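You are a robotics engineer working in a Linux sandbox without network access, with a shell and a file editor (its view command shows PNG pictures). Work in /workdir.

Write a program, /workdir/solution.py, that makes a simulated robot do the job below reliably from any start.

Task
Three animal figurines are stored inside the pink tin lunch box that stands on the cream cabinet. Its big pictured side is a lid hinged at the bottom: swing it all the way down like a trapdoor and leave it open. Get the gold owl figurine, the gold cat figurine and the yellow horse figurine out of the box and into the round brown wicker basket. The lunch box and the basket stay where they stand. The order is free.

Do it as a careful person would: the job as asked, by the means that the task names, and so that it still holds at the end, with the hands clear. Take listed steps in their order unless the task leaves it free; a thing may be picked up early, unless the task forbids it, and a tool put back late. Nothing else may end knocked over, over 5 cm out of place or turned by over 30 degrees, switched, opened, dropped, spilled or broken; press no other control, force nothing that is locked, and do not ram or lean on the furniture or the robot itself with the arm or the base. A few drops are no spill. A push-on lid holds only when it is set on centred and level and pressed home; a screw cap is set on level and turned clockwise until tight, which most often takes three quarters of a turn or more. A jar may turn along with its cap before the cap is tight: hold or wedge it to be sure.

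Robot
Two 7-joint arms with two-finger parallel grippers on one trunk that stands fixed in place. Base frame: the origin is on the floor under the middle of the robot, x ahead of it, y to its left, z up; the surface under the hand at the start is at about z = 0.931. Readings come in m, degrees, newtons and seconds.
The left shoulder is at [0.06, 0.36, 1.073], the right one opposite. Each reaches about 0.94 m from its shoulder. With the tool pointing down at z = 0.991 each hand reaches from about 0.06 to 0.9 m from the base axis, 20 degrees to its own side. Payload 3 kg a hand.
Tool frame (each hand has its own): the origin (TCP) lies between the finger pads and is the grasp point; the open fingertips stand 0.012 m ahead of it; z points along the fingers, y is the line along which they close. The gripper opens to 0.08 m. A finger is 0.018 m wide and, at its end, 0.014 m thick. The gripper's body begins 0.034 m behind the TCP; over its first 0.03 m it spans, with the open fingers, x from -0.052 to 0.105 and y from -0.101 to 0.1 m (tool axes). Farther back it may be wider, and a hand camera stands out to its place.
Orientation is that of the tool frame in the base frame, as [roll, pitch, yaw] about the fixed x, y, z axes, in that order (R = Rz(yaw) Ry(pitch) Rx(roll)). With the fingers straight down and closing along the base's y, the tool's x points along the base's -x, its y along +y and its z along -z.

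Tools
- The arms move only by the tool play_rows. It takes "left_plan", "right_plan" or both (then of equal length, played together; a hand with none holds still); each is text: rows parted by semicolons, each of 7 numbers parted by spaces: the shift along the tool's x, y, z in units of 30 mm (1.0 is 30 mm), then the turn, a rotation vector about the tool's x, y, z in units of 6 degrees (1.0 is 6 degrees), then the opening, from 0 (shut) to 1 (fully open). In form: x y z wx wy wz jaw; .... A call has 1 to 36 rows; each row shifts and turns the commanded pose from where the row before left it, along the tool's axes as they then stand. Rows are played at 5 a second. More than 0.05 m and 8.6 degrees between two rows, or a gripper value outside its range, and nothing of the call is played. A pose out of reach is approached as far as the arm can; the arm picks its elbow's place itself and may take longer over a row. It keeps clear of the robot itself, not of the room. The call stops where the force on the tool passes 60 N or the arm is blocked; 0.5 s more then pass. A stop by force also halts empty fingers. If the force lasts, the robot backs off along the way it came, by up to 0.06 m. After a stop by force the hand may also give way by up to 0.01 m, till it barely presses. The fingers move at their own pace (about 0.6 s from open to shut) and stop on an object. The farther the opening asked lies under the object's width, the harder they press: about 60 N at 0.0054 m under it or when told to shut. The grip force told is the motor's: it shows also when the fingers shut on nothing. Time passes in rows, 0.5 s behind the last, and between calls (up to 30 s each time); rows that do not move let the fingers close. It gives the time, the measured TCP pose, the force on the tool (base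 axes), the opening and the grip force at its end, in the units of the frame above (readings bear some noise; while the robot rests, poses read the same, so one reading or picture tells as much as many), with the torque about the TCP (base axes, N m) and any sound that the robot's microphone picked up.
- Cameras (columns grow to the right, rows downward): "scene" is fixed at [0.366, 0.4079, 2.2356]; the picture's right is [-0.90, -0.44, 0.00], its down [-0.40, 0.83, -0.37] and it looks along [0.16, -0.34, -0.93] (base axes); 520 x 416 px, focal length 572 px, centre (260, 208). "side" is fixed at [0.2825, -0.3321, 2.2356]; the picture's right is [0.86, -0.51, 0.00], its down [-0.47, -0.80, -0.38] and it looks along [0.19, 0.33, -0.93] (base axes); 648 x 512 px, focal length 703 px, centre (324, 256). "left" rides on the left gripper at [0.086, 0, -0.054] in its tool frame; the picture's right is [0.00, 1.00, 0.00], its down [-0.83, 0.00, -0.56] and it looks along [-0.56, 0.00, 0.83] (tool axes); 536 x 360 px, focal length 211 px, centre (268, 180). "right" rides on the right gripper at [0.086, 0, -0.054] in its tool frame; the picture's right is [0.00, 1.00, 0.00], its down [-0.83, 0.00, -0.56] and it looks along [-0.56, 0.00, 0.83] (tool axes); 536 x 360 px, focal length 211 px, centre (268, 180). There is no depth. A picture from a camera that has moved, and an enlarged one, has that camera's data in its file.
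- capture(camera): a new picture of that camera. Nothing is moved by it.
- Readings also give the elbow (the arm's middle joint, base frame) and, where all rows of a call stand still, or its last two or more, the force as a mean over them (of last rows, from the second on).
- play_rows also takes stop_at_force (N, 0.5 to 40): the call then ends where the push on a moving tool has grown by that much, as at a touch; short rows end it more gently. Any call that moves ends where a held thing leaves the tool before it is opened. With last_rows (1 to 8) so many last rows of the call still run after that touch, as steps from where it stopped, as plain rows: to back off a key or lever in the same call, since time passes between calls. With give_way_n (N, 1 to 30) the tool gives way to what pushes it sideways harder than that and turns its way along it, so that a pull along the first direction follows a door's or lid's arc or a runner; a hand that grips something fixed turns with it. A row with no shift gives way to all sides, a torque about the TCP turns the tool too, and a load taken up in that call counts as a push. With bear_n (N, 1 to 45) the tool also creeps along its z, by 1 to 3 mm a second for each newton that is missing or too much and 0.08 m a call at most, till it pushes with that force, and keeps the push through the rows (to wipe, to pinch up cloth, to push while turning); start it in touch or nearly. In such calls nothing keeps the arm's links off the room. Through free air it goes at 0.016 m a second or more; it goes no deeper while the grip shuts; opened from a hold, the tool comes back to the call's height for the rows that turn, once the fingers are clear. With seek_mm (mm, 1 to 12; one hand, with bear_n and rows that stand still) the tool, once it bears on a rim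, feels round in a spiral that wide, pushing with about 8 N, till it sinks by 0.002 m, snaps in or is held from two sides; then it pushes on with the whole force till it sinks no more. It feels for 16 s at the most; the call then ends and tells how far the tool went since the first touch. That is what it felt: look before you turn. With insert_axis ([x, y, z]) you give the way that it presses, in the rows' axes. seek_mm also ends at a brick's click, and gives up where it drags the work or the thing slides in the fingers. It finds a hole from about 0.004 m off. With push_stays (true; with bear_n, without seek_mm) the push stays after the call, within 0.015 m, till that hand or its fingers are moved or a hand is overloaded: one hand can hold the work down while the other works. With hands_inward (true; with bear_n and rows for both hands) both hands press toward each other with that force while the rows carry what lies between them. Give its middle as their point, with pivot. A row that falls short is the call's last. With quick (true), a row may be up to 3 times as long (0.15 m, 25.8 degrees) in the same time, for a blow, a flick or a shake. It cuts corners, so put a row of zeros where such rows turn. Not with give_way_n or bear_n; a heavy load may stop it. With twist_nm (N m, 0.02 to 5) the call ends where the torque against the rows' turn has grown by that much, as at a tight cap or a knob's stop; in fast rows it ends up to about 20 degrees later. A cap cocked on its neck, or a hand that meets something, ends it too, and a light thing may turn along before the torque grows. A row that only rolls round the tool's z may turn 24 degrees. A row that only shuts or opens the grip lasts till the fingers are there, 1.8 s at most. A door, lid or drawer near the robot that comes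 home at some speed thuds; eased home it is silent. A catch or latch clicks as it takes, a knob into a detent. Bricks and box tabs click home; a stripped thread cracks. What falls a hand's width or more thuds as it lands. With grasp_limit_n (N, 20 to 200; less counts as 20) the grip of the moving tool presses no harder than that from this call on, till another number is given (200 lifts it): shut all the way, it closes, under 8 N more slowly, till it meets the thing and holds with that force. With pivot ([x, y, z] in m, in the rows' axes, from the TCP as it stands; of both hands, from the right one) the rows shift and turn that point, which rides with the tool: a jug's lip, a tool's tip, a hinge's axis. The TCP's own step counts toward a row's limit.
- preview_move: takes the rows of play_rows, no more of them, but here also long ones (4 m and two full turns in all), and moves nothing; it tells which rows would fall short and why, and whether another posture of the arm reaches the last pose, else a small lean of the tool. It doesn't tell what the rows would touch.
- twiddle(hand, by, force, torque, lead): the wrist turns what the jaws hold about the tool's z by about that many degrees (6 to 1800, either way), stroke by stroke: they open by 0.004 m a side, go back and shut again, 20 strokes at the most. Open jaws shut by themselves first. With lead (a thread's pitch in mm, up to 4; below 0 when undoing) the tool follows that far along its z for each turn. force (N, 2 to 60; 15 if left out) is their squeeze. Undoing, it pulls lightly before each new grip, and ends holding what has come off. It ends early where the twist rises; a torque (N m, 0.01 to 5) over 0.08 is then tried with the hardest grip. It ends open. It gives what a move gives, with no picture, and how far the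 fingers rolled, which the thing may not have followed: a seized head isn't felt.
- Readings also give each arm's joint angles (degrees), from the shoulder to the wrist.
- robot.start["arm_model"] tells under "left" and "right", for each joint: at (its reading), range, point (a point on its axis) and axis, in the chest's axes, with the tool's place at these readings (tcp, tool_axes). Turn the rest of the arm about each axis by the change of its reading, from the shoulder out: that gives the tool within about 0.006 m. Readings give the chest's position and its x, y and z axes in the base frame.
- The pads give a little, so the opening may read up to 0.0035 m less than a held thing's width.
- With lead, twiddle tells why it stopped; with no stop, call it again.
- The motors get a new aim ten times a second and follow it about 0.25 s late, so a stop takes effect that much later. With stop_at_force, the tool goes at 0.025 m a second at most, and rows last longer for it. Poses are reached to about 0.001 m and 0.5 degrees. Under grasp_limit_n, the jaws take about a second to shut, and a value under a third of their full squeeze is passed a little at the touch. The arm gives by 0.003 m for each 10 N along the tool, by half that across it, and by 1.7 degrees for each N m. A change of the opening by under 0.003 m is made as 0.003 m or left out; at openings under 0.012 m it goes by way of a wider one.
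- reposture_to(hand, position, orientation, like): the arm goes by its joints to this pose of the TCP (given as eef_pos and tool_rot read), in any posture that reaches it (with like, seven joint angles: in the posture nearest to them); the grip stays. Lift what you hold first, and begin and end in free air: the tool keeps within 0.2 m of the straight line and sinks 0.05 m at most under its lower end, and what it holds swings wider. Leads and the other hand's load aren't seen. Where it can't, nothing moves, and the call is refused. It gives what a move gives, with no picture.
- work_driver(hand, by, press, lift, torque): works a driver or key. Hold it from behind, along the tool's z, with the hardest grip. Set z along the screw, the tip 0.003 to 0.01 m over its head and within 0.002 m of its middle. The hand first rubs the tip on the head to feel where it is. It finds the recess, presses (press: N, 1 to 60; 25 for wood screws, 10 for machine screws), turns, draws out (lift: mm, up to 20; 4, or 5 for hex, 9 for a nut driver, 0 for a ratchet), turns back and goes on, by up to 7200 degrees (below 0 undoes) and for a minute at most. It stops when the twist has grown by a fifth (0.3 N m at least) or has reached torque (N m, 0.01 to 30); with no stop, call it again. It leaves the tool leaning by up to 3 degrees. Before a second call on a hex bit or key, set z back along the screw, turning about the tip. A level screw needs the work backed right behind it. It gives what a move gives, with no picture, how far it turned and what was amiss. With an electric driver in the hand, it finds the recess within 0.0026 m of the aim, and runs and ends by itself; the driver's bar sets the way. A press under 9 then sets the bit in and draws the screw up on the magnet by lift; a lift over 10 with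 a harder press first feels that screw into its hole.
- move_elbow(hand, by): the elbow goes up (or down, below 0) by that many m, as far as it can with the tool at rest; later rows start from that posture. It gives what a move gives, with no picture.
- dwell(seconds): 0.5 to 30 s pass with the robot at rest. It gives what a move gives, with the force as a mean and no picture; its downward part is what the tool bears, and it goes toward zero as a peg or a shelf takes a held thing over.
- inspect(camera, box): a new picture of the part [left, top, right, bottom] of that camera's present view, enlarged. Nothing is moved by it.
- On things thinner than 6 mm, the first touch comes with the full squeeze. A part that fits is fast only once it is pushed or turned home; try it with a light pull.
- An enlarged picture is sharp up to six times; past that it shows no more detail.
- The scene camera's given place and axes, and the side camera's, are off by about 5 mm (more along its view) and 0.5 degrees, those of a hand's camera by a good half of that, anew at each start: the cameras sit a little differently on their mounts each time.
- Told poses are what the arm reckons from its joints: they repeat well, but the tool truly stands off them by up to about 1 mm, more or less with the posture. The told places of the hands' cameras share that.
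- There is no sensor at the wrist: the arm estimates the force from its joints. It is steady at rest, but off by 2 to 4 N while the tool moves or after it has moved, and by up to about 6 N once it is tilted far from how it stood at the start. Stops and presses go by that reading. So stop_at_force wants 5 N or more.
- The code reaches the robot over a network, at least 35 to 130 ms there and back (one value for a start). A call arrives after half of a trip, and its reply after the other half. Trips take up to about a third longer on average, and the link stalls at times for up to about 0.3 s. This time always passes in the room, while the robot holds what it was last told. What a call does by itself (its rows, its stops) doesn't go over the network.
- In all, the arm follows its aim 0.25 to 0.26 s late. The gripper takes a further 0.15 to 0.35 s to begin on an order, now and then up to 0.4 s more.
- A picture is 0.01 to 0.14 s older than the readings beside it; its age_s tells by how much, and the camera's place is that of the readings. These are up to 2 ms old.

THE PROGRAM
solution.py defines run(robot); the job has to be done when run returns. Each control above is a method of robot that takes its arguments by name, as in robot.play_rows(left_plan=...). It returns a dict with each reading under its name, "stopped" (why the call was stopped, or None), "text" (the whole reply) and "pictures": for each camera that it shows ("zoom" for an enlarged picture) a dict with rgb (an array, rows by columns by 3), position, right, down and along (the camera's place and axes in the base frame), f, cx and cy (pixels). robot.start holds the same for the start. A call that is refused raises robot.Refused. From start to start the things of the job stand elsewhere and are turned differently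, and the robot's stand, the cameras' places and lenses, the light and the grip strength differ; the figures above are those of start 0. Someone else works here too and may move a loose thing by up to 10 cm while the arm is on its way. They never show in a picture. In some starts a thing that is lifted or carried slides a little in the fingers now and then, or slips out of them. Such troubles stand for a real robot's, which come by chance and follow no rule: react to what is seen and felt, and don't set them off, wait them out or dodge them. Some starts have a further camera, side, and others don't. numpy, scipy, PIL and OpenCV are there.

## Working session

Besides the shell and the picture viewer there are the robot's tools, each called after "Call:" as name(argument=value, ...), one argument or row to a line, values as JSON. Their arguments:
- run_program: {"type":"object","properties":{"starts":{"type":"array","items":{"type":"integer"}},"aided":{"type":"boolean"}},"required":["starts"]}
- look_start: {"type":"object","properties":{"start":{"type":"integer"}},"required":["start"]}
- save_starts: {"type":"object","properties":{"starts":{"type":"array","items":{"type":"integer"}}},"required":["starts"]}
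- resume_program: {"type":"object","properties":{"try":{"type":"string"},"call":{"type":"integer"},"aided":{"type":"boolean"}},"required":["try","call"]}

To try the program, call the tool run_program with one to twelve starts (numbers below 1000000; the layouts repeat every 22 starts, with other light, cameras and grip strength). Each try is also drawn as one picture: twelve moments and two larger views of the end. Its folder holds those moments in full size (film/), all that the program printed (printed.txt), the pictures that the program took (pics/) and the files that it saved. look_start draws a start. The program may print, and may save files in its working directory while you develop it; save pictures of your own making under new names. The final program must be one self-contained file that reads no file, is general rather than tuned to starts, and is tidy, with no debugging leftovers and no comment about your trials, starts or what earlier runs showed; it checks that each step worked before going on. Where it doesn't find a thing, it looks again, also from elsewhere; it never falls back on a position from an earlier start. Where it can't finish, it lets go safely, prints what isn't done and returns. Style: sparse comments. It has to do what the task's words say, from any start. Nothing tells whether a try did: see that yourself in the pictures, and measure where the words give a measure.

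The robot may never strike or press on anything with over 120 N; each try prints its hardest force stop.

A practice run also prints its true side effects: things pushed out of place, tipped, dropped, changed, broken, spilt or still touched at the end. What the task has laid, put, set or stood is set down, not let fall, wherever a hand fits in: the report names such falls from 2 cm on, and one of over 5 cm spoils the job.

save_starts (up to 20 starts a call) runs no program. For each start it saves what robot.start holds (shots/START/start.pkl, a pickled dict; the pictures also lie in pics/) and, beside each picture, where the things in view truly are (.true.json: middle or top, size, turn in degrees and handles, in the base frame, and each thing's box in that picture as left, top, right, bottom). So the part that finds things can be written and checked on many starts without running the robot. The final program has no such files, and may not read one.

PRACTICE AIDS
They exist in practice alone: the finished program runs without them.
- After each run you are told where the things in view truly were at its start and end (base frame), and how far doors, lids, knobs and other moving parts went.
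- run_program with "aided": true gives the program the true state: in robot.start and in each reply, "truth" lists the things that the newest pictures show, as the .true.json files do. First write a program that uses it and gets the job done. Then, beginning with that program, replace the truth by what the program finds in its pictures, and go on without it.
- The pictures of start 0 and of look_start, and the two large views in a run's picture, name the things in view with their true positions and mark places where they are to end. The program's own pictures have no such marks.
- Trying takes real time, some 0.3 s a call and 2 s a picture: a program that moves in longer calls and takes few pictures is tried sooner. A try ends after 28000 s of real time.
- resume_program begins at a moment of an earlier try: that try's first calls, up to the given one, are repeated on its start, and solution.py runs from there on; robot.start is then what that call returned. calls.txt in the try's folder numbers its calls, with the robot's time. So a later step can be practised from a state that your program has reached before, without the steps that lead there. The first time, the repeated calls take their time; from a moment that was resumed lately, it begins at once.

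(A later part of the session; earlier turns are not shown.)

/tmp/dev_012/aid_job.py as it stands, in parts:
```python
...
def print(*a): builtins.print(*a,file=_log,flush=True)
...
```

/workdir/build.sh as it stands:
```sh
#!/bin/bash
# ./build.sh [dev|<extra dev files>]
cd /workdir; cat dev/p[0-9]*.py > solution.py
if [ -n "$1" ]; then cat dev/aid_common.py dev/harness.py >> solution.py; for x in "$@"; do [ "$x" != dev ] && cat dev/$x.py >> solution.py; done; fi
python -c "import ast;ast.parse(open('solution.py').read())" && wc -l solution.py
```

Call:
run_program(
  starts=[135,137,138,139,140,141,142,143],
)

```text
start 135: the program ran to its end; ended at 335 s after 221 calls; force stops 0; side effects: none; picture: runs/039_start135/film.png
truly, at the start (base frame, m): lunch box lid middle [0.623, 0.225, 1.031], turned to 7.1 degrees (shut 0.0, open 90.0); wicker basket middle [0.823, -0.026, 0.986], turned -151.0 degrees; horse figurine middle [0.659, 0.225, 0.978], turned -90.0 degrees; cat figurine middle [0.659, 0.16, 0.985], turned -90.0 degrees; paperback book middle [0.542, 0.577, 1.071], turned 0.0 degrees; paperback book middle [0.546, 0.6, 1.071], turned 0.0 degrees; paperback book middle [0.545, 0.624, 1.071], turned 0.0 degrees; lunch box middle [0.68, 0.225, 1.045], turned -90.0 degrees; paperback book middle [0.539, 0.647, 1.071], turned 0.0 degrees
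truly, at the end (base frame, m): lunch box lid middle [0.546, 0.224, 0.946], turned to 88.2 degrees (shut 0.0, open 90.0); owl figurine middle [0.836, -0.002, 0.984], turned -47.0 degrees; wicker basket middle [0.821, -0.028, 0.986], turned -152.0 degrees; horse figurine middle [0.785, -0.026, 0.98], turned -92.0 degrees; cat figurine middle [0.833, -0.053, 0.987], turned -89.0 degrees; paperback book middle [0.542, 0.577, 1.071], turned 0.0 degrees; paperback book middle [0.546, 0.6, 1.071], turned 0.0 degrees; paperback book middle [0.545, 0.624, 1.071], turned 0.0 degrees; paperback book middle [0.539, 0.647, 1.071], turned 0.0 degrees; paperback book middle [0.542, 0.672, 1.071], turned 0.0 degrees; paperback book middle [0.54, 0.695, 1.071], turned 0.0 degrees; paperback book middle [0.542, 0.72, 1.071], turned 0.0 degrees
truly, parts that move: lunch box lid turns from 0 (shut) to 90 (open) degrees: 7.1 at the start, 7.1 to 88.2 on the way, 88.2 at the end
['scene', 'right', 'left']
events: ['refused'] cpu 43

start 137: the program ran to its end; ended at 556 s after 367 calls; force stops 0; side effects: none; picture: runs/039_start137/film.png
truly, at the start (base frame, m): lunch box lid middle [0.537, 0.092, 1.018], turned to 7.0 degrees (shut 0.0, open 90.0); owl figurine middle [0.575, 0.154, 0.975], turned -94.0 degrees; wicker basket middle [0.602, -0.223, 0.978], turned 134.0 degrees; horse figurine middle [0.578, 0.089, 0.971], turned -94.0 degrees; cat figurine middle [0.567, 0.025, 0.978], turned -94.0 degrees; paperback book middle [0.525, 0.447, 1.063], turned -4.0 degrees; paperback book middle [0.532, 0.47, 1.063], turned -4.0 degrees; paperback book middle [0.532, 0.493, 1.063], turned -4.0 degrees; lunch box middle [0.591, 0.088, 1.03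], turned -94.0 degrees; paperback book middle [0.528, 0.517, 1.063], turned -4.0 degrees; paperback book middle [0.533, 0.541, 1.063], turned -4.0 degrees; paperback book middle [0.533, 0.564, 1.063], turned -4.0 degrees; paperback book middle [0.537, 0.589, 1.063], turned -4.0 degrees; paperback book middle [0.541, 0.612, 1.063], turned -4.0 degrees
truly, at the end (base frame, m): lunch box lid middle [0.466, 0.097, 0.937], turned to 88.2 degrees (shut 0.0, open 90.0); owl figurine middle [0.601, -0.188, 0.977], turned -86.0 degrees; wicker basket middle [0.602, -0.221, 0.978], turned 134.0 degrees; horse figurine middle [0.563, -0.222, 0.973], turned -94.0 degrees; cat figurine middle [0.619, -0.249, 0.98], turned -67.0 degrees; paperback book middle [0.525, 0.447, 1.063], turned -4.0 degrees; paperback book middle [0.532, 0.47, 1.063], turned -4.0 degrees; paperback book middle [0.532, 0.493, 1.063], turned -4.0 degrees; paperback book middle [0.528, 0.517, 1.063], turned -4.0 degrees; paperback book middle [0.533, 0.541, 1.063], turned -4.0 degrees; paperback book middle [0.533, 0.564, 1.063], turned -4.0 degrees; paperback book middle [0.537, 0.589, 1.063], turned -4.0 degrees; paperback book middle [0.541, 0.612, 1.063], turned -4.0 degrees
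truly, parts that move: lunch box lid turns from 0 (shut) to 90 (open) degrees: 7 at the start, 7 to 88.2 on the way, 88.2 at the end
['scene', 'right', 'left']
events: ['refused', '#114 carry cat: stopped in row 6 (right hand): the held thing left the tool; the comma', '#178 carry cat: stopped in row 5 (right hand): the held thing left the tool; the comma', 'refused', '#269 carry owl: stopped in row 5 (right hand): the held thing left the tool; the comma', '#305 carry owl: stopped in row 4 (right hand): the held thing left the tool; the comma'] cpu 109

start 138: the program ran to its end; ended at 353 s after 235 calls; force stops 0; side effects: none; picture: runs/039_start138/film.png
truly, at the start (base frame, m): lunch box lid middle [0.592, 0.112, 1.015], turned to 7.0 degrees (shut 0.0, open 90.0); owl figurine middle [0.631, 0.175, 0.97], turned -94.0 degrees; wicker basket middle [0.491, -0.219, 0.975], turned 17.0 degrees; horse figurine middle [0.635, 0.109, 0.966], turned -94.0 degrees; cat figurine middle [0.623, 0.045, 0.973], turned -94.0 degrees; paperback book middle [0.591, 0.466, 1.057], turned -4.0 degrees; paperback book middle [0.597, 0.488, 1.057], turned -4.0 degrees; lunch box middle [0.648, 0.108, 1.028], turned -94.0 degrees; paperback book middle [0.597, 0.512, 1.057], turned -4.0 degrees; paperback book middle [0.593, 0.535, 1.057], turned -4.0 degrees; paperback book middle [0.598, 0.56, 1.057], turned -4.0 degrees; paperback book middle [0.597, 0.583, 1.057], turned -4.0 degrees; paperback book middle [0.601, 0.608, 1.057], turned -4.0 degrees
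truly, at the end (base frame, m): lunch box lid middle [0.517, 0.117, 0.932], turned to 88.2 degrees (shut 0.0, open 90.0); owl figurine middle [0.483, -0.186, 0.972], turned -92.0 degrees; wicker basket middle [0.489, -0.221, 0.975], turned 17.0 degrees; horse figurine middle [0.512, -0.22, 0.968], turned -95.0 degrees; cat figurine middle [0.481, -0.253, 0.975], turned -133.0 degrees; paperback book middle [0.591, 0.466, 1.057], turned -4.0 degrees; paperback book middle [0.597, 0.488, 1.057], turned -4.0 degrees; paperback book middle [0.597, 0.512, 1.057], turned -4.0 degrees; paperback book middle [0.593, 0.535, 1.057], turned -4.0 degrees; paperback book middle [0.598, 0.56, 1.057], turned -4.0 degrees; paperback book middle [0.597, 0.583, 1.057], turned -4.0 degrees; paperback book middle [0.601, 0.608, 1.057], turned -4.0 degrees; paperback book middle [0.605, 0.631, 1.057], turned -4.0 degrees
truly, parts that move: lunch box lid turns from 0 (shut) to 90 (open) degrees: 7 at the start, 7 to 88.2 on the way, 88.2 at the end
['scene', 'right', 'left']
events: ["#106 line_up cat: the cat isn't where it was"] cpu 66

start 139: the program ran to its end; ended at 410 s after 262 calls; force stops 0; side effects: none; picture: runs/039_start139/film.png
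truly, at the start (base frame, m): lunch box lid middle [0.835, 0.092, 1.012], turned to 7.0 degrees (shut 0.0, open 90.0); owl figurine middle [0.874, 0.154, 0.965], turned -94.0 degrees; wicker basket middle [0.81, -0.243, 0.97], turned 4.0 degrees; horse figurine middle [0.877, 0.089, 0.962], turned -94.0 degrees; cat figurine middle [0.864, 0.025, 0.968], turned -94.0 degrees; paperback book middle [0.621, 0.461, 1.052], turned -4.0 degrees; paperback book middle [0.627, 0.484, 1.052], turned -4.0 degrees; paperback book middle [0.627, 0.507, 1.052], turned -4.0 degrees; paperback book middle [0.623, 0.531, 1.052], turned -4.0 degrees; paperback book middle [0.628, 0.556, 1.052], turned -4.0 degrees; paperback book middle [0.628, 0.579, 1.052], turned -4.0 degrees
truly, at the end (base frame, m): lunch box lid middle [0.76, 0.097, 0.929], turned to 88.2 degrees (shut 0.0, open 90.0); owl figurine middle [0.815, -0.274, 0.967], turned -74.0 degrees; wicker basket middle [0.809, -0.244, 0.97], turned 4.0 degrees; horse figurine middle [0.819, -0.214, 0.963], turned -103.0 degrees; cat figurine middle [0.774, -0.241, 0.97], turned -91.0 degrees; paperback book middle [0.621, 0.461, 1.052], turned -4.0 degrees; paperback book middle [0.627, 0.484, 1.052], turned -4.0 degrees; paperback book middle [0.627, 0.507, 1.052], turned -4.0 degrees; paperback book middle [0.623, 0.531, 1.052], turned -4.0 degrees; paperback book middle [0.628, 0.556, 1.052], turned -4.0 degrees; paperback book middle [0.628, 0.579, 1.052], turned -4.0 degrees
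truly, parts that move: lunch box lid turns from 0 (shut) to 90 (open) degrees: 7 at the start, 7 to 88.2 on the way, 88.2 at the end
['scene', 'right', 'left']
events: ['#58 carry horse: stopped in row 5 (left hand): the held thing left the tool; the comman'] cpu 64

start 140: the program ran to its end; ended at 350 s after 235 calls; force stops 0; side effects: none; picture: runs/039_start140/film.png
truly, at the start (base frame, m): lunch box lid middle [0.706, 0.277, 1.018], turned to 7.0 degrees (shut 0.0, open 90.0); owl figurine middle [0.735, 0.344, 0.972], turned -86.0 degrees; wicker basket middle [0.849, -0.07, 0.975], turned -46.0 degrees; horse figurine middle [0.748, 0.28, 0.968], turned -86.0 degrees; cat figurine middle [0.745, 0.214, 0.975], turned -86.0 degrees; compact disc case middle [0.508, 0.629, 1.307], turned -89.0 degrees; compact disc case middle [0.508, 0.629, 1.297], turned -87.0 degrees; compact disc case middle [0.508, 0.629, 1.287], turned -83.0 degrees; compact disc case middle [0.508, 0.629, 1.277], turned -87.0 degrees; paperback book middle [0.492, 0.55, 1.057], turned 4.0 degrees; paperback book middle [0.495, 0.574, 1.057], turned 4.0 degrees; paperback book middle [0.492, 0.597, 1.057], turned 4.0 degrees; paperback book middle [0.485, 0.619, 1.057], turned 4.0 degrees; paperback book middle [0.486, 0.645, 1.057], turned 4.0 degrees
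truly, at the end (base frame, m): lunch box lid middle [0.631, 0.271, 0.935], turned to 88.2 degrees (shut 0.0, open 90.0); owl figurine middle [0.851, -0.039, 0.973], turned -63.0 degrees; wicker basket middle [0.846, -0.07, 0.975], turned -48.0 degrees; horse figurine middle [0.807, -0.069, 0.97], turned -87.0 degrees; cat figurine middle [0.849, -0.1, 0.977], turned -106.0 degrees; paperback book middle [0.492, 0.55, 1.057], turned 4.0 degrees; compact disc case middle [0.508, 0.629, 1.277], turned -87.0 degrees; compact disc case middle [0.508, 0.629, 1.287], turned -83.0 degrees; compact disc case middle [0.508, 0.629, 1.297], turned -87.0 degrees; paperback book middle [0.495, 0.574, 1.057], turned 4.0 degrees; compact disc case middle [0.508, 0.629, 1.307], turned -89.0 degrees; paperback book middle [0.492, 0.597, 1.057], turned 4.0 degrees; paperback book middle [0.485, 0.619, 1.057], turned 4.0 degrees; paperback book middle [0.486, 0.645, 1.057], turned 4.0 degrees; paperback book middle [0.483, 0.668, 1.057], turned 4.0 degrees; paperback book middle [0.483, 0.693, 1.057], turned 4.0 degrees
truly, parts that move: lunch box lid turns from 0 (shut) to 90 (open) degrees: 7 at the start, 7 to 88.2 on the way, 88.2 at the end
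['scene', 'right', 'left']
events: [] cpu 44

start 141: the program ran to its end; ended at 309 s after 213 calls; force stops 0; side effects: none; picture: runs/039_start141/film.png
truly, at the start (base frame, m): lunch box lid middle [0.713, 0.105, 1.017], turned to 7.0 degrees (shut 0.0, open 90.0); owl figurine middle [0.749, 0.169, 0.973], turned -92.0 degrees; wicker basket middle [0.691, -0.188, 0.978], turned 18.0 degrees; horse figurine middle [0.754, 0.104, 0.97], turned -92.0 degrees; cat figurine middle [0.746, 0.039, 0.977], turned -92.0 degrees; paperback book middle [0.576, 0.51, 1.062], turned -2.0 degrees; paperback book middle [0.571, 0.533, 1.062], turned -2.0 degrees; lunch box middle [0.767, 0.104, 1.029], turned -92.0 degrees; paperback book middle [0.575, 0.558, 1.062], turned -2.0 degrees; paperback book middle [0.574, 0.581, 1.062], turned -2.0 degrees; paperback book middle [0.577, 0.606, 1.062], turned -2.0 degrees
truly, at the end (base frame, m): lunch box lid middle [0.64, 0.11, 0.935], turned to 88.2 degrees (shut 0.0, open 90.0); owl figurine middle [0.656, -0.2, 0.976], turned -111.0 degrees; wicker basket middle [0.689, -0.187, 0.978], turned 18.0 degrees; horse figurine middle [0.698, -0.161, 0.972], turned -93.0 degrees; cat figurine middle [0.704, -0.214, 0.979], turned -93.0 degrees; paperback book middle [0.576, 0.51, 1.062], turned -2.0 degrees; paperback book middle [0.571, 0.533, 1.062], turned -2.0 degrees; paperback book middle [0.575, 0.558, 1.062], turned -2.0 degrees; paperback book middle [0.574, 0.581, 1.062], turned -2.0 degrees; paperback book middle [0.577, 0.606, 1.062], turned -2.0 degrees; paperback book middle [0.58, 0.629, 1.062], turned -2.0 degrees
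truly, parts that move: lunch box lid turns from 0 (shut) to 90 (open) degrees: 7 at the start, 7 to 88.2 on the way, 88.2 at the end
['scene', 'right', 'left']
events: [] cpu 36

start 142: the program ran to its end; ended at 343 s after 223 calls; force stops 0; side effects: none; picture: runs/039_start142/film.png
truly, at the start (base frame, m): lunch box lid middle [0.575, 0.214, 1.02], turned to 7.0 degrees (shut 0.0, open 90.0); owl figurine middle [0.605, 0.28, 0.977], turned -88.0 degrees; wicker basket middle [0.846, -0.091, 0.983], turned -147.0 degrees; horse figurine middle [0.615, 0.216, 0.974], turned -88.0 degrees; cat figurine middle [0.612, 0.151, 0.981], turned -88.0 degrees; lunch box middle [0.628, 0.216, 1.032], turned -88.0 degrees; paperback book middle [0.522, 0.565, 1.064], turned 2.0 degrees; paperback book middle [0.526, 0.589, 1.064], turned 2.0 degrees; paperback book middle [0.524, 0.612, 1.064], turned 2.0 degrees; paperback book middle [0.517, 0.635, 1.064], turned 2.0 degrees
truly, at the end (base frame, m): lunch box lid middle [0.505, 0.209, 0.94], turned to 88.2 degrees (shut 0.0, open 90.0); owl figurine middle [0.845, -0.056, 0.98], turned -111.0 degrees; wicker basket middle [0.844, -0.089, 0.983], turned -147.0 degrees; horse figurine middle [0.805, -0.09, 0.976], turned -87.0 degrees; cat figurine middle [0.857, -0.113, 0.983], turned -94.0 degrees; paperback book middle [0.522, 0.565, 1.064], turned 2.0 degrees; paperback book middle [0.526, 0.589, 1.064], turned 2.0 degrees; paperback book middle [0.524, 0.612, 1.064], turned 2.0 degrees; paperback book middle [0.517, 0.635, 1.064], turned 2.0 degrees; paperback book middle [0.519, 0.66, 1.064], turned 2.0 degrees; paperback book middle [0.516, 0.683, 1.064], turned 2.0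 degrees; paperback book middle [0.518, 0.708, 1.064], turned 2.0 degrees; paperback book middle [0.519, 0.731, 1.064], turned 2.0 degrees
truly, parts that move: lunch box lid turns from 0 (shut) to 90 (open) degrees: 7 at the start, 7 to 88.2 on the way, 88.2 at the end
['scene', 'right', 'left']
events: [] cpu 60

start 143: the program ran to its end; ended at 294 s after 204 calls; force stops 0; side effects: none; picture: runs/039_start143/film.png
truly, at the start (base frame, m): lunch box lid middle [0.839, 0.192, 1.015], turned to 7.0 degrees (shut 0.0, open 90.0); owl figurine middle [0.876, 0.256, 0.969], turned -92.0 degrees; wicker basket middle [0.775, -0.11, 0.972], turned -139.0 degrees; horse figurine middle [0.882, 0.19, 0.965], turned -92.0 degrees; cat figurine middle [0.872, 0.126, 0.972], turned -92.0 degrees; compact disc case middle [0.615, 0.628, 1.275], turned -93.0 degrees; compact disc case middle [0.615, 0.628, 1.285], turned -89.0 degrees; compact disc case middle [0.615, 0.628, 1.295], turned -93.0 degrees; compact disc case middle [0.615, 0.628, 1.305], turned -95.0 degrees; paperback book middle [0.591, 0.621, 1.056], turned -2.0 degrees; paperback book middle [0.595, 0.646, 1.056], turned -2.0 degrees; paperback book middle [0.594, 0.669, 1.056], turned -2.0 degrees; lunch box middle [0.895, 0.19, 1.028], turned -92.0 degrees
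truly, at the end (base frame, m): lunch box lid middle [0.765, 0.194, 0.932], turned to 88.2 degrees (shut 0.0, open 90.0); owl figurine middle [0.8, -0.133, 0.971], turned -90.0 degrees; wicker basket middle [0.775, -0.112, 0.971], turned -139.0 degrees; horse figurine middle [0.786, -0.08, 0.967], turned -114.0 degrees; cat figurine middle [0.739, -0.11, 0.974], turned -90.0 degrees; compact disc case middle [0.615, 0.628, 1.275], turned -93.0 degrees; compact disc case middle [0.615, 0.628, 1.285], turned -89.0 degrees; compact disc case middle [0.615, 0.628, 1.295], turned -93.0 degrees; compact disc case middle [0.615, 0.628, 1.305], turned -95.0 degrees; paperback book middle [0.591, 0.621, 1.056], turned -2.0 degrees; paperback book middle [0.595, 0.646, 1.056], turned -2.0 degrees; paperback book middle [0.594, 0.669, 1.056], turned -2.0 degrees
truly, parts that move: lunch box lid turns from 0 (shut) to 90 (open) degrees: 7 at the start, 7 to 88.2 on the way, 88.2 at the end
['scene', 'right', 'left']
events: [] cpu 46
```

View /workdir/runs/039_start137/film.png

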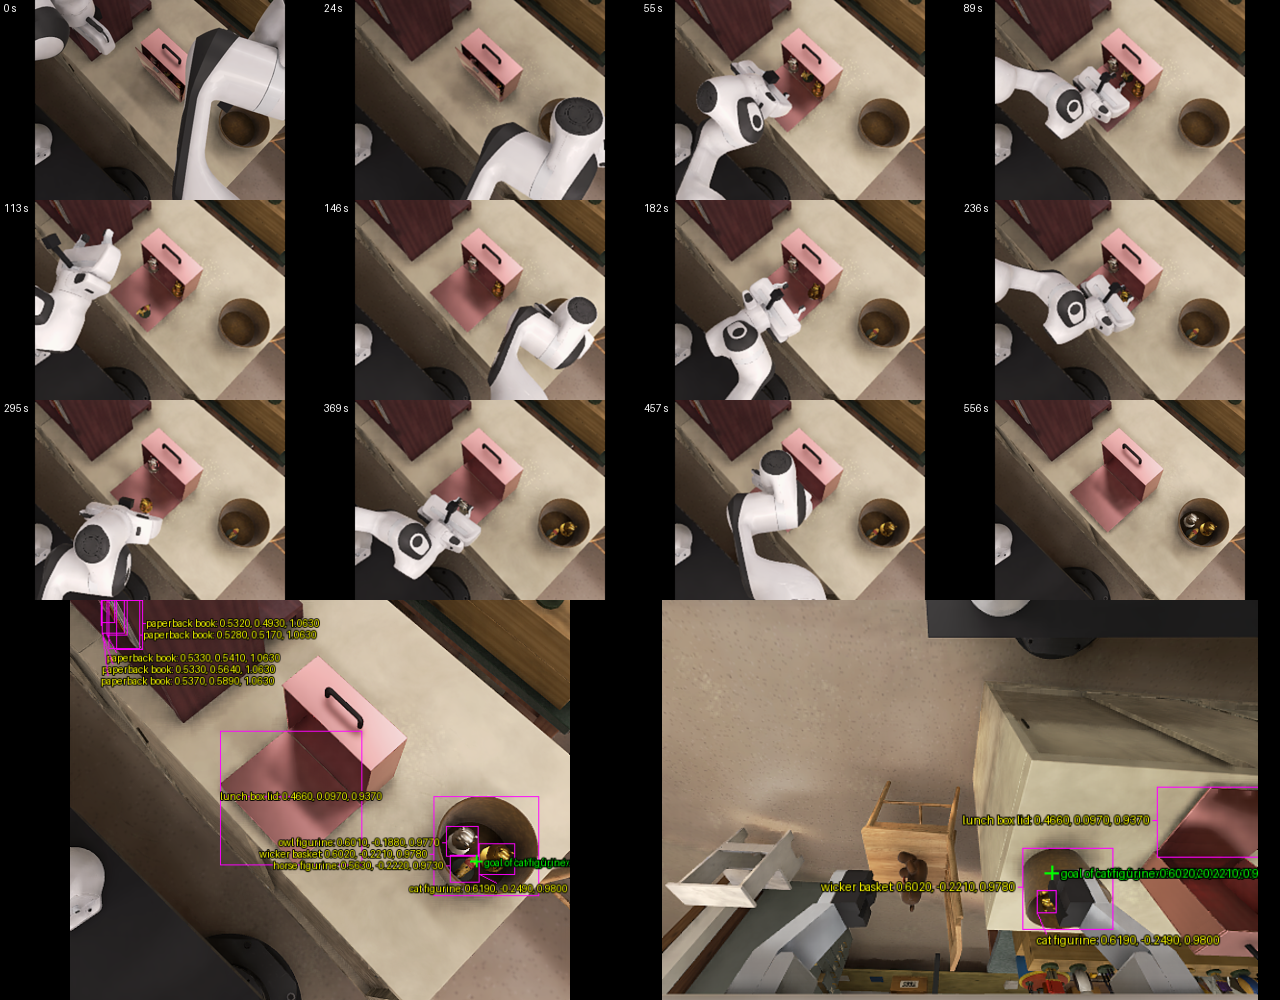

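```bash
cd /workdir && grep -h '!!' runs/039_*/log.txt | cut -c1-300; cat dev/summ.sh; dev/summ.sh runs/039_start137 | cut -c1-170 | head -80
```

```text
   !! reposture_to was refused: it found no way there; nothing moved
   !! reposture_to was refused: it found no way there; nothing moved
   !! reposture_to was refused: it found no way there; nothing moved
#!/bin/bash
for d in "$@"; do echo "== $d"; grep -v '^     \|^let_go [a-z]* [0-9]\|^grip [a-z]* [0-9]\|^line_up [a-z]* [0-9]\|^confirm\|^carry [a-z]* [0-9]\|^advance\|^best_fit\|^refit\|^plan_views\|^take_box\|^find_basket\|^find_furn\|^check\|^open_lid  [0-9]' $d/log.txt | cut -c1-170; done
== runs/039_start137
survey  2.8s box [0.5471 0.0913 0.9349] 6.8 basket [ 0.6008 -0.2216  0.9299]
plan_lid  0.3s ((10, -0.075, -1), 'right')
find_figure  2.8s 0.78 cat at [0.567 0.025 0.969] up 1.00
find_figure  5.8s 0.68 horse at [0.584 0.09  0.969] up 1.00
find_figure  4.5s 0.65 owl at [0.573 0.156 0.969] up 1.00
examine (array([0.566, 0.09 , 0.935]), 0.11) 13.6s 0
plan_transfer  0.8s hand left lean 80 w 0.0107 open 0.0307 fall 0.000 cost 0.6 LID goal [0.405 0.058 1.002]
compare  0.1s 0.68 horse at [0.582 0.088 0.969] up 1.00 | prior horse at [0.584 0.09  0.969] up 1.00
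compare  0.1s 0.56 horse at [0.421 0.057 0.976] up 1.00 | prior horse at [0.423 0.057 0.976] up 1.00
plan_transfer  1.2s hand right lean 0 w 0.0107 open 0.0307 fall 0.000 cost 0.4 BASKET goal [ 0.549 -0.221  0.997]
   !! reposture_to was refused: it found no way there; nothing moved
compare  0.1s 0.67 horse at [0.424 0.057 0.976] up 1.00 | prior horse at [0.423 0.057 0.976] up 1.00
compare  0.1s 0.33 horse at [ 0.571 -0.222  0.97 ] up 1.00 | prior horse at [ 0.57  -0.222  0.97 ] up 1.00
plan_transfer  1.3s hand right lean 80 w 0.0291 open 0.0351 fall 0.000 cost 3.3 LID goal [0.42  0.057 1.006]
compare  0.1s 0.74 cat at [0.566 0.025 0.969] up 1.00 | prior cat at [0.567 0.025 0.969] up 1.00
carry cat TROUBLE stopped in row 6 (right hand): the held thing left the tool; the commanded pose is now the measured one
compare  0.1s 0.71 owl at [0.573 0.155 0.969] up 1.00 | prior owl at [0.573 0.156 0.969] up 1.00
find_figure  3.7s 0.61 cat at [0.554 0.026 0.97 ] up 1.00
examine (array([0.508, 0.03 , 0.995]), 0.19) 4.3s 1
find_figure  5.7s 0.73 cat at [0.552 0.028 0.971] up 0.99
examine (array([0.554, 0.026, 0.97 ]), 0.08) 7.1s 0
plan_transfer  1.0s hand left lean 75 w 0.0303 open 0.0363 fall 0.000 cost 1.2 LID goal [0.426 0.055 1.01 ]
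compare  0.1s 0.64 cat at [0.551 0.027 0.971] up 0.99 | prior cat at [0.552 0.028 0.971] up 0.99
compare  0.1s 0.45 cat at [0.423 0.056 0.977] up 1.00 | prior cat at [0.425 0.056 0.977] up 1.00
plan_transfer  1.5s hand right lean 10 w 0.0303 open 0.0503 fall 0.000 cost 0.5 BASKET goal [ 0.615 -0.25   1.004]
compare  0.1s 0.63 cat at [0.425 0.056 0.977] up 1.00 | prior cat at [0.425 0.056 0.977] up 1.00
carry cat TROUBLE stopped in row 5 (right hand): the held thing left the tool; the commanded pose is now the measured one
compare  0.1s 0.68 owl at [0.575 0.156 0.968] up 1.00 | prior owl at [0.573 0.156 0.969] up 1.00
find_figure  3.7s 0.76 cat at [0.442 0.069 0.976] up 1.00
examine (array([0.424, 0.056, 1.074]), 0.19) 4.3s 1
find_figure  4.1s 0.80 cat at [0.442 0.068 0.976] up 1.00
examine (array([0.442, 0.069, 0.976]), 0.08) 5.1s 0
plan_transfer  1.4s hand right lean 10 w 0.0292 open 0.0492 fall 0.000 cost 0.3 BASKET goal [ 0.616 -0.25   1.   ]
compare  0.1s 0.80 cat at [0.442 0.068 0.977] up 1.00 | prior cat at [0.442 0.068 0.976] up 1.00
compare  0.1s 0.76 cat at [ 0.619 -0.249  0.97 ] up 1.00 | prior cat at [ 0.618 -0.251  0.97 ] up 1.00
plan_transfer  1.9s hand left lean 80 w 0.0332 open 0.0372 fall 0.000 cost 3.5 LID goal [0.426 0.057 1.003]
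compare  0.1s 0.59 owl at [0.574 0.154 0.969] up 1.00 | prior owl at [0.573 0.156 0.969] up 1.00
compare  0.1s 0.61 owl at [0.427 0.057 0.976] up 1.00 | prior owl at [0.426 0.057 0.976] up 1.00
plan_transfer  2.7s hand right lean 10 w 0.0332 open 0.0532 fall 0.000 cost 0.3 BASKET goal [ 0.615 -0.194  0.998]
   !! reposture_to was refused: it found no way there; nothing moved
compare  0.1s 0.56 owl at [0.428 0.058 0.976] up 1.00 | prior owl at [0.426 0.057 0.976] up 1.00
carry owl TROUBLE stopped in row 5 (right hand): the held thing left the tool; the commanded pose is now the measured one
find_figure  7.0s 0.75 owl at [0.422 0.06  0.977] up 1.00
examine (array([0.428, 0.055, 1.076]), 0.19) 7.5s 1
find_figure  4.6s 0.65 owl at [0.423 0.061 0.976] up 1.00
examine (array([0.422, 0.06 , 0.977]), 0.08) 6.2s 0
plan_transfer  2.9s hand right lean 0 w 0.0335 open 0.0535 fall 0.000 cost 0.2 BASKET goal [ 0.617 -0.194  0.998]
compare  0.1s 0.62 owl at [0.424 0.061 0.976] up 1.00 | prior owl at [0.423 0.061 0.976] up 1.00
carry owl TROUBLE stopped in row 4 (right hand): the held thing left the tool; the commanded pose is now the measured one
find_figure  7.2s 0.75 owl at [0.416 0.061 0.976] up 1.00
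examine (array([0.423, 0.06 , 1.064]), 0.19) 8.9s 1
find_figure  4.6s 0.66 owl at [0.417 0.06  0.976] up 1.00
examine (array([0.416, 0.061, 0.976]), 0.08) 6.1s 0
plan_transfer  2.8s hand right lean 10 w 0.0334 open 0.0534 fall 0.000 cost 0.2 BASKET goal [ 0.607 -0.191  0.998]
compare  0.1s 0.57 owl at [0.417 0.06  0.976] up 1.00 | prior owl at [0.417 0.06  0.976] up 1.00
compare  0.1s 0.23 owl at [ 0.604 -0.191  0.97 ] up 1.00 | prior owl at [ 0.606 -0.192  0.97 ] up 1.00
compare  0.1s 0.48 horse at [ 0.569 -0.221  0.97 ] up 1.00 | prior horse at [ 0.57 -0.22  0.97] up 1.00
compare  0.1s 0.62 cat at [ 0.619 -0.248  0.97 ] up 1.00 | prior cat at [ 0.618 -0.249  0.97 ] up 1.00
find_figure  4.8s 0.62 owl at [ 0.6   -0.187  0.972] up 1.00
examine (array([ 0.602, -0.22 ,  0.93 ]), 0.09) 7.1s 0
```

```bash
cd /workdir && ./build.sh && cp solution.py bak/solution_039.py && python - <<'EOF'
import ast,re,collections
src=open('solution.py').read(); t=ast.parse(src)
words=collections.Counter(re.findall(r'[A-Za-z_]\w*',src))
loads=collections.Counter()
for n in ast.walk(t):
    if isinstance(n,ast.Name) and isinstance(n.ctx,ast.Load): loads[n.id]+=1
    if isinstance(n,ast.Attribute) and isinstance(n.ctx,ast.Load): loads[n.attr]+=1
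for n in ast.walk(t):
    if isinstance(n,(ast.FunctionDef,ast.ClassDef)) and not loads[n.name]: print('unused def',n.name)
    if isinstance(n,ast.Name) and isinstance(n.ctx,ast.Store) and not loads[n.id] and n.id!='_': print('unused name',n.id,n.lineno)
    if isinstance(n,ast.Attribute) and isinstance(n.ctx,ast.Store) and not loads[n.attr]: print('unused attr',n.attr,n.lineno)
    if isinstance(n,ast.alias) and not loads[(n.asname or n.name)]: print('unused import',n.name)
    if isinstance(n,ast.FunctionDef):
        used={m.id for m in ast.walk(n) if isinstance(m,ast.Name) and isinstance(m.ctx,ast.Load)}
        for a in n.args.args:
            if a.arg not in used and a.arg not in('self','_'): print('unused arg',n.name,a.arg)
        for m in ast.walk(n):
            if isinstance(m,ast.Name) and isinstance(m.ctx,ast.Store) and m.id not in used and m.id!='_': print('unused local',n.name,m.id)
EOF
grep -n '#' solution.py; ./build.sh dev
```

```text
2120 solution.py
unused local find_top profile
unused local find_top profile
unused def run
unused arg outline _eye
unused def __init__
unused def __post_init__
unused def __init__
unused def __init__
unused def __init__
unused def __init__
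unused name profile 1505
unused name profile 1508
37:# ---------------------------------------------------------------- geometry
159:# ---------------------------------------------------------------- the robot's shape and kinematics
295:# ---------------------------------------------------------------- the things of the job
301:    leeway: float = 0.0  # how far the closing direction may differ from the bearing
313:    plump: bool = False  # the fingers find no hollows in it
534:    top: np.ndarray = None  # a frame on the cabinet's top
535:    edges: tuple = None  # its front, back and right edge in that frame
609:# ---------------------------------------------------------------- moving the arms
818:# ---------------------------------------------------------------- planning the lid and the transfers
821:EASY, RISKY, POOR = 7, 13, 18  # costs of a transfer
840:    # Half way down the hand stands still and the opening fingers lower the lid; this keeps the palm off the top.
877:    basket: Basket = None  # where the basket stood when a goal in it was chosen
1128:    # A foot that touches the lid's edge would take the box along, so it is swung inward before the lift.
1243:# ---------------------------------------------------------------- pictures
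1353:    share: float = 0.0  # of the visible outline that met an edge
1641:        # The owl mirrors what is round it and has no colour to go by.
1659:# ---------------------------------------------------------------- keeping track of the room
1887:            # Unless it shows beside the basket, it lies hidden under the others.
1901:# ---------------------------------------------------------------- the job
1903:TURN = 3  # setbacks after which another figurine gets its turn
2211 solution.py
```

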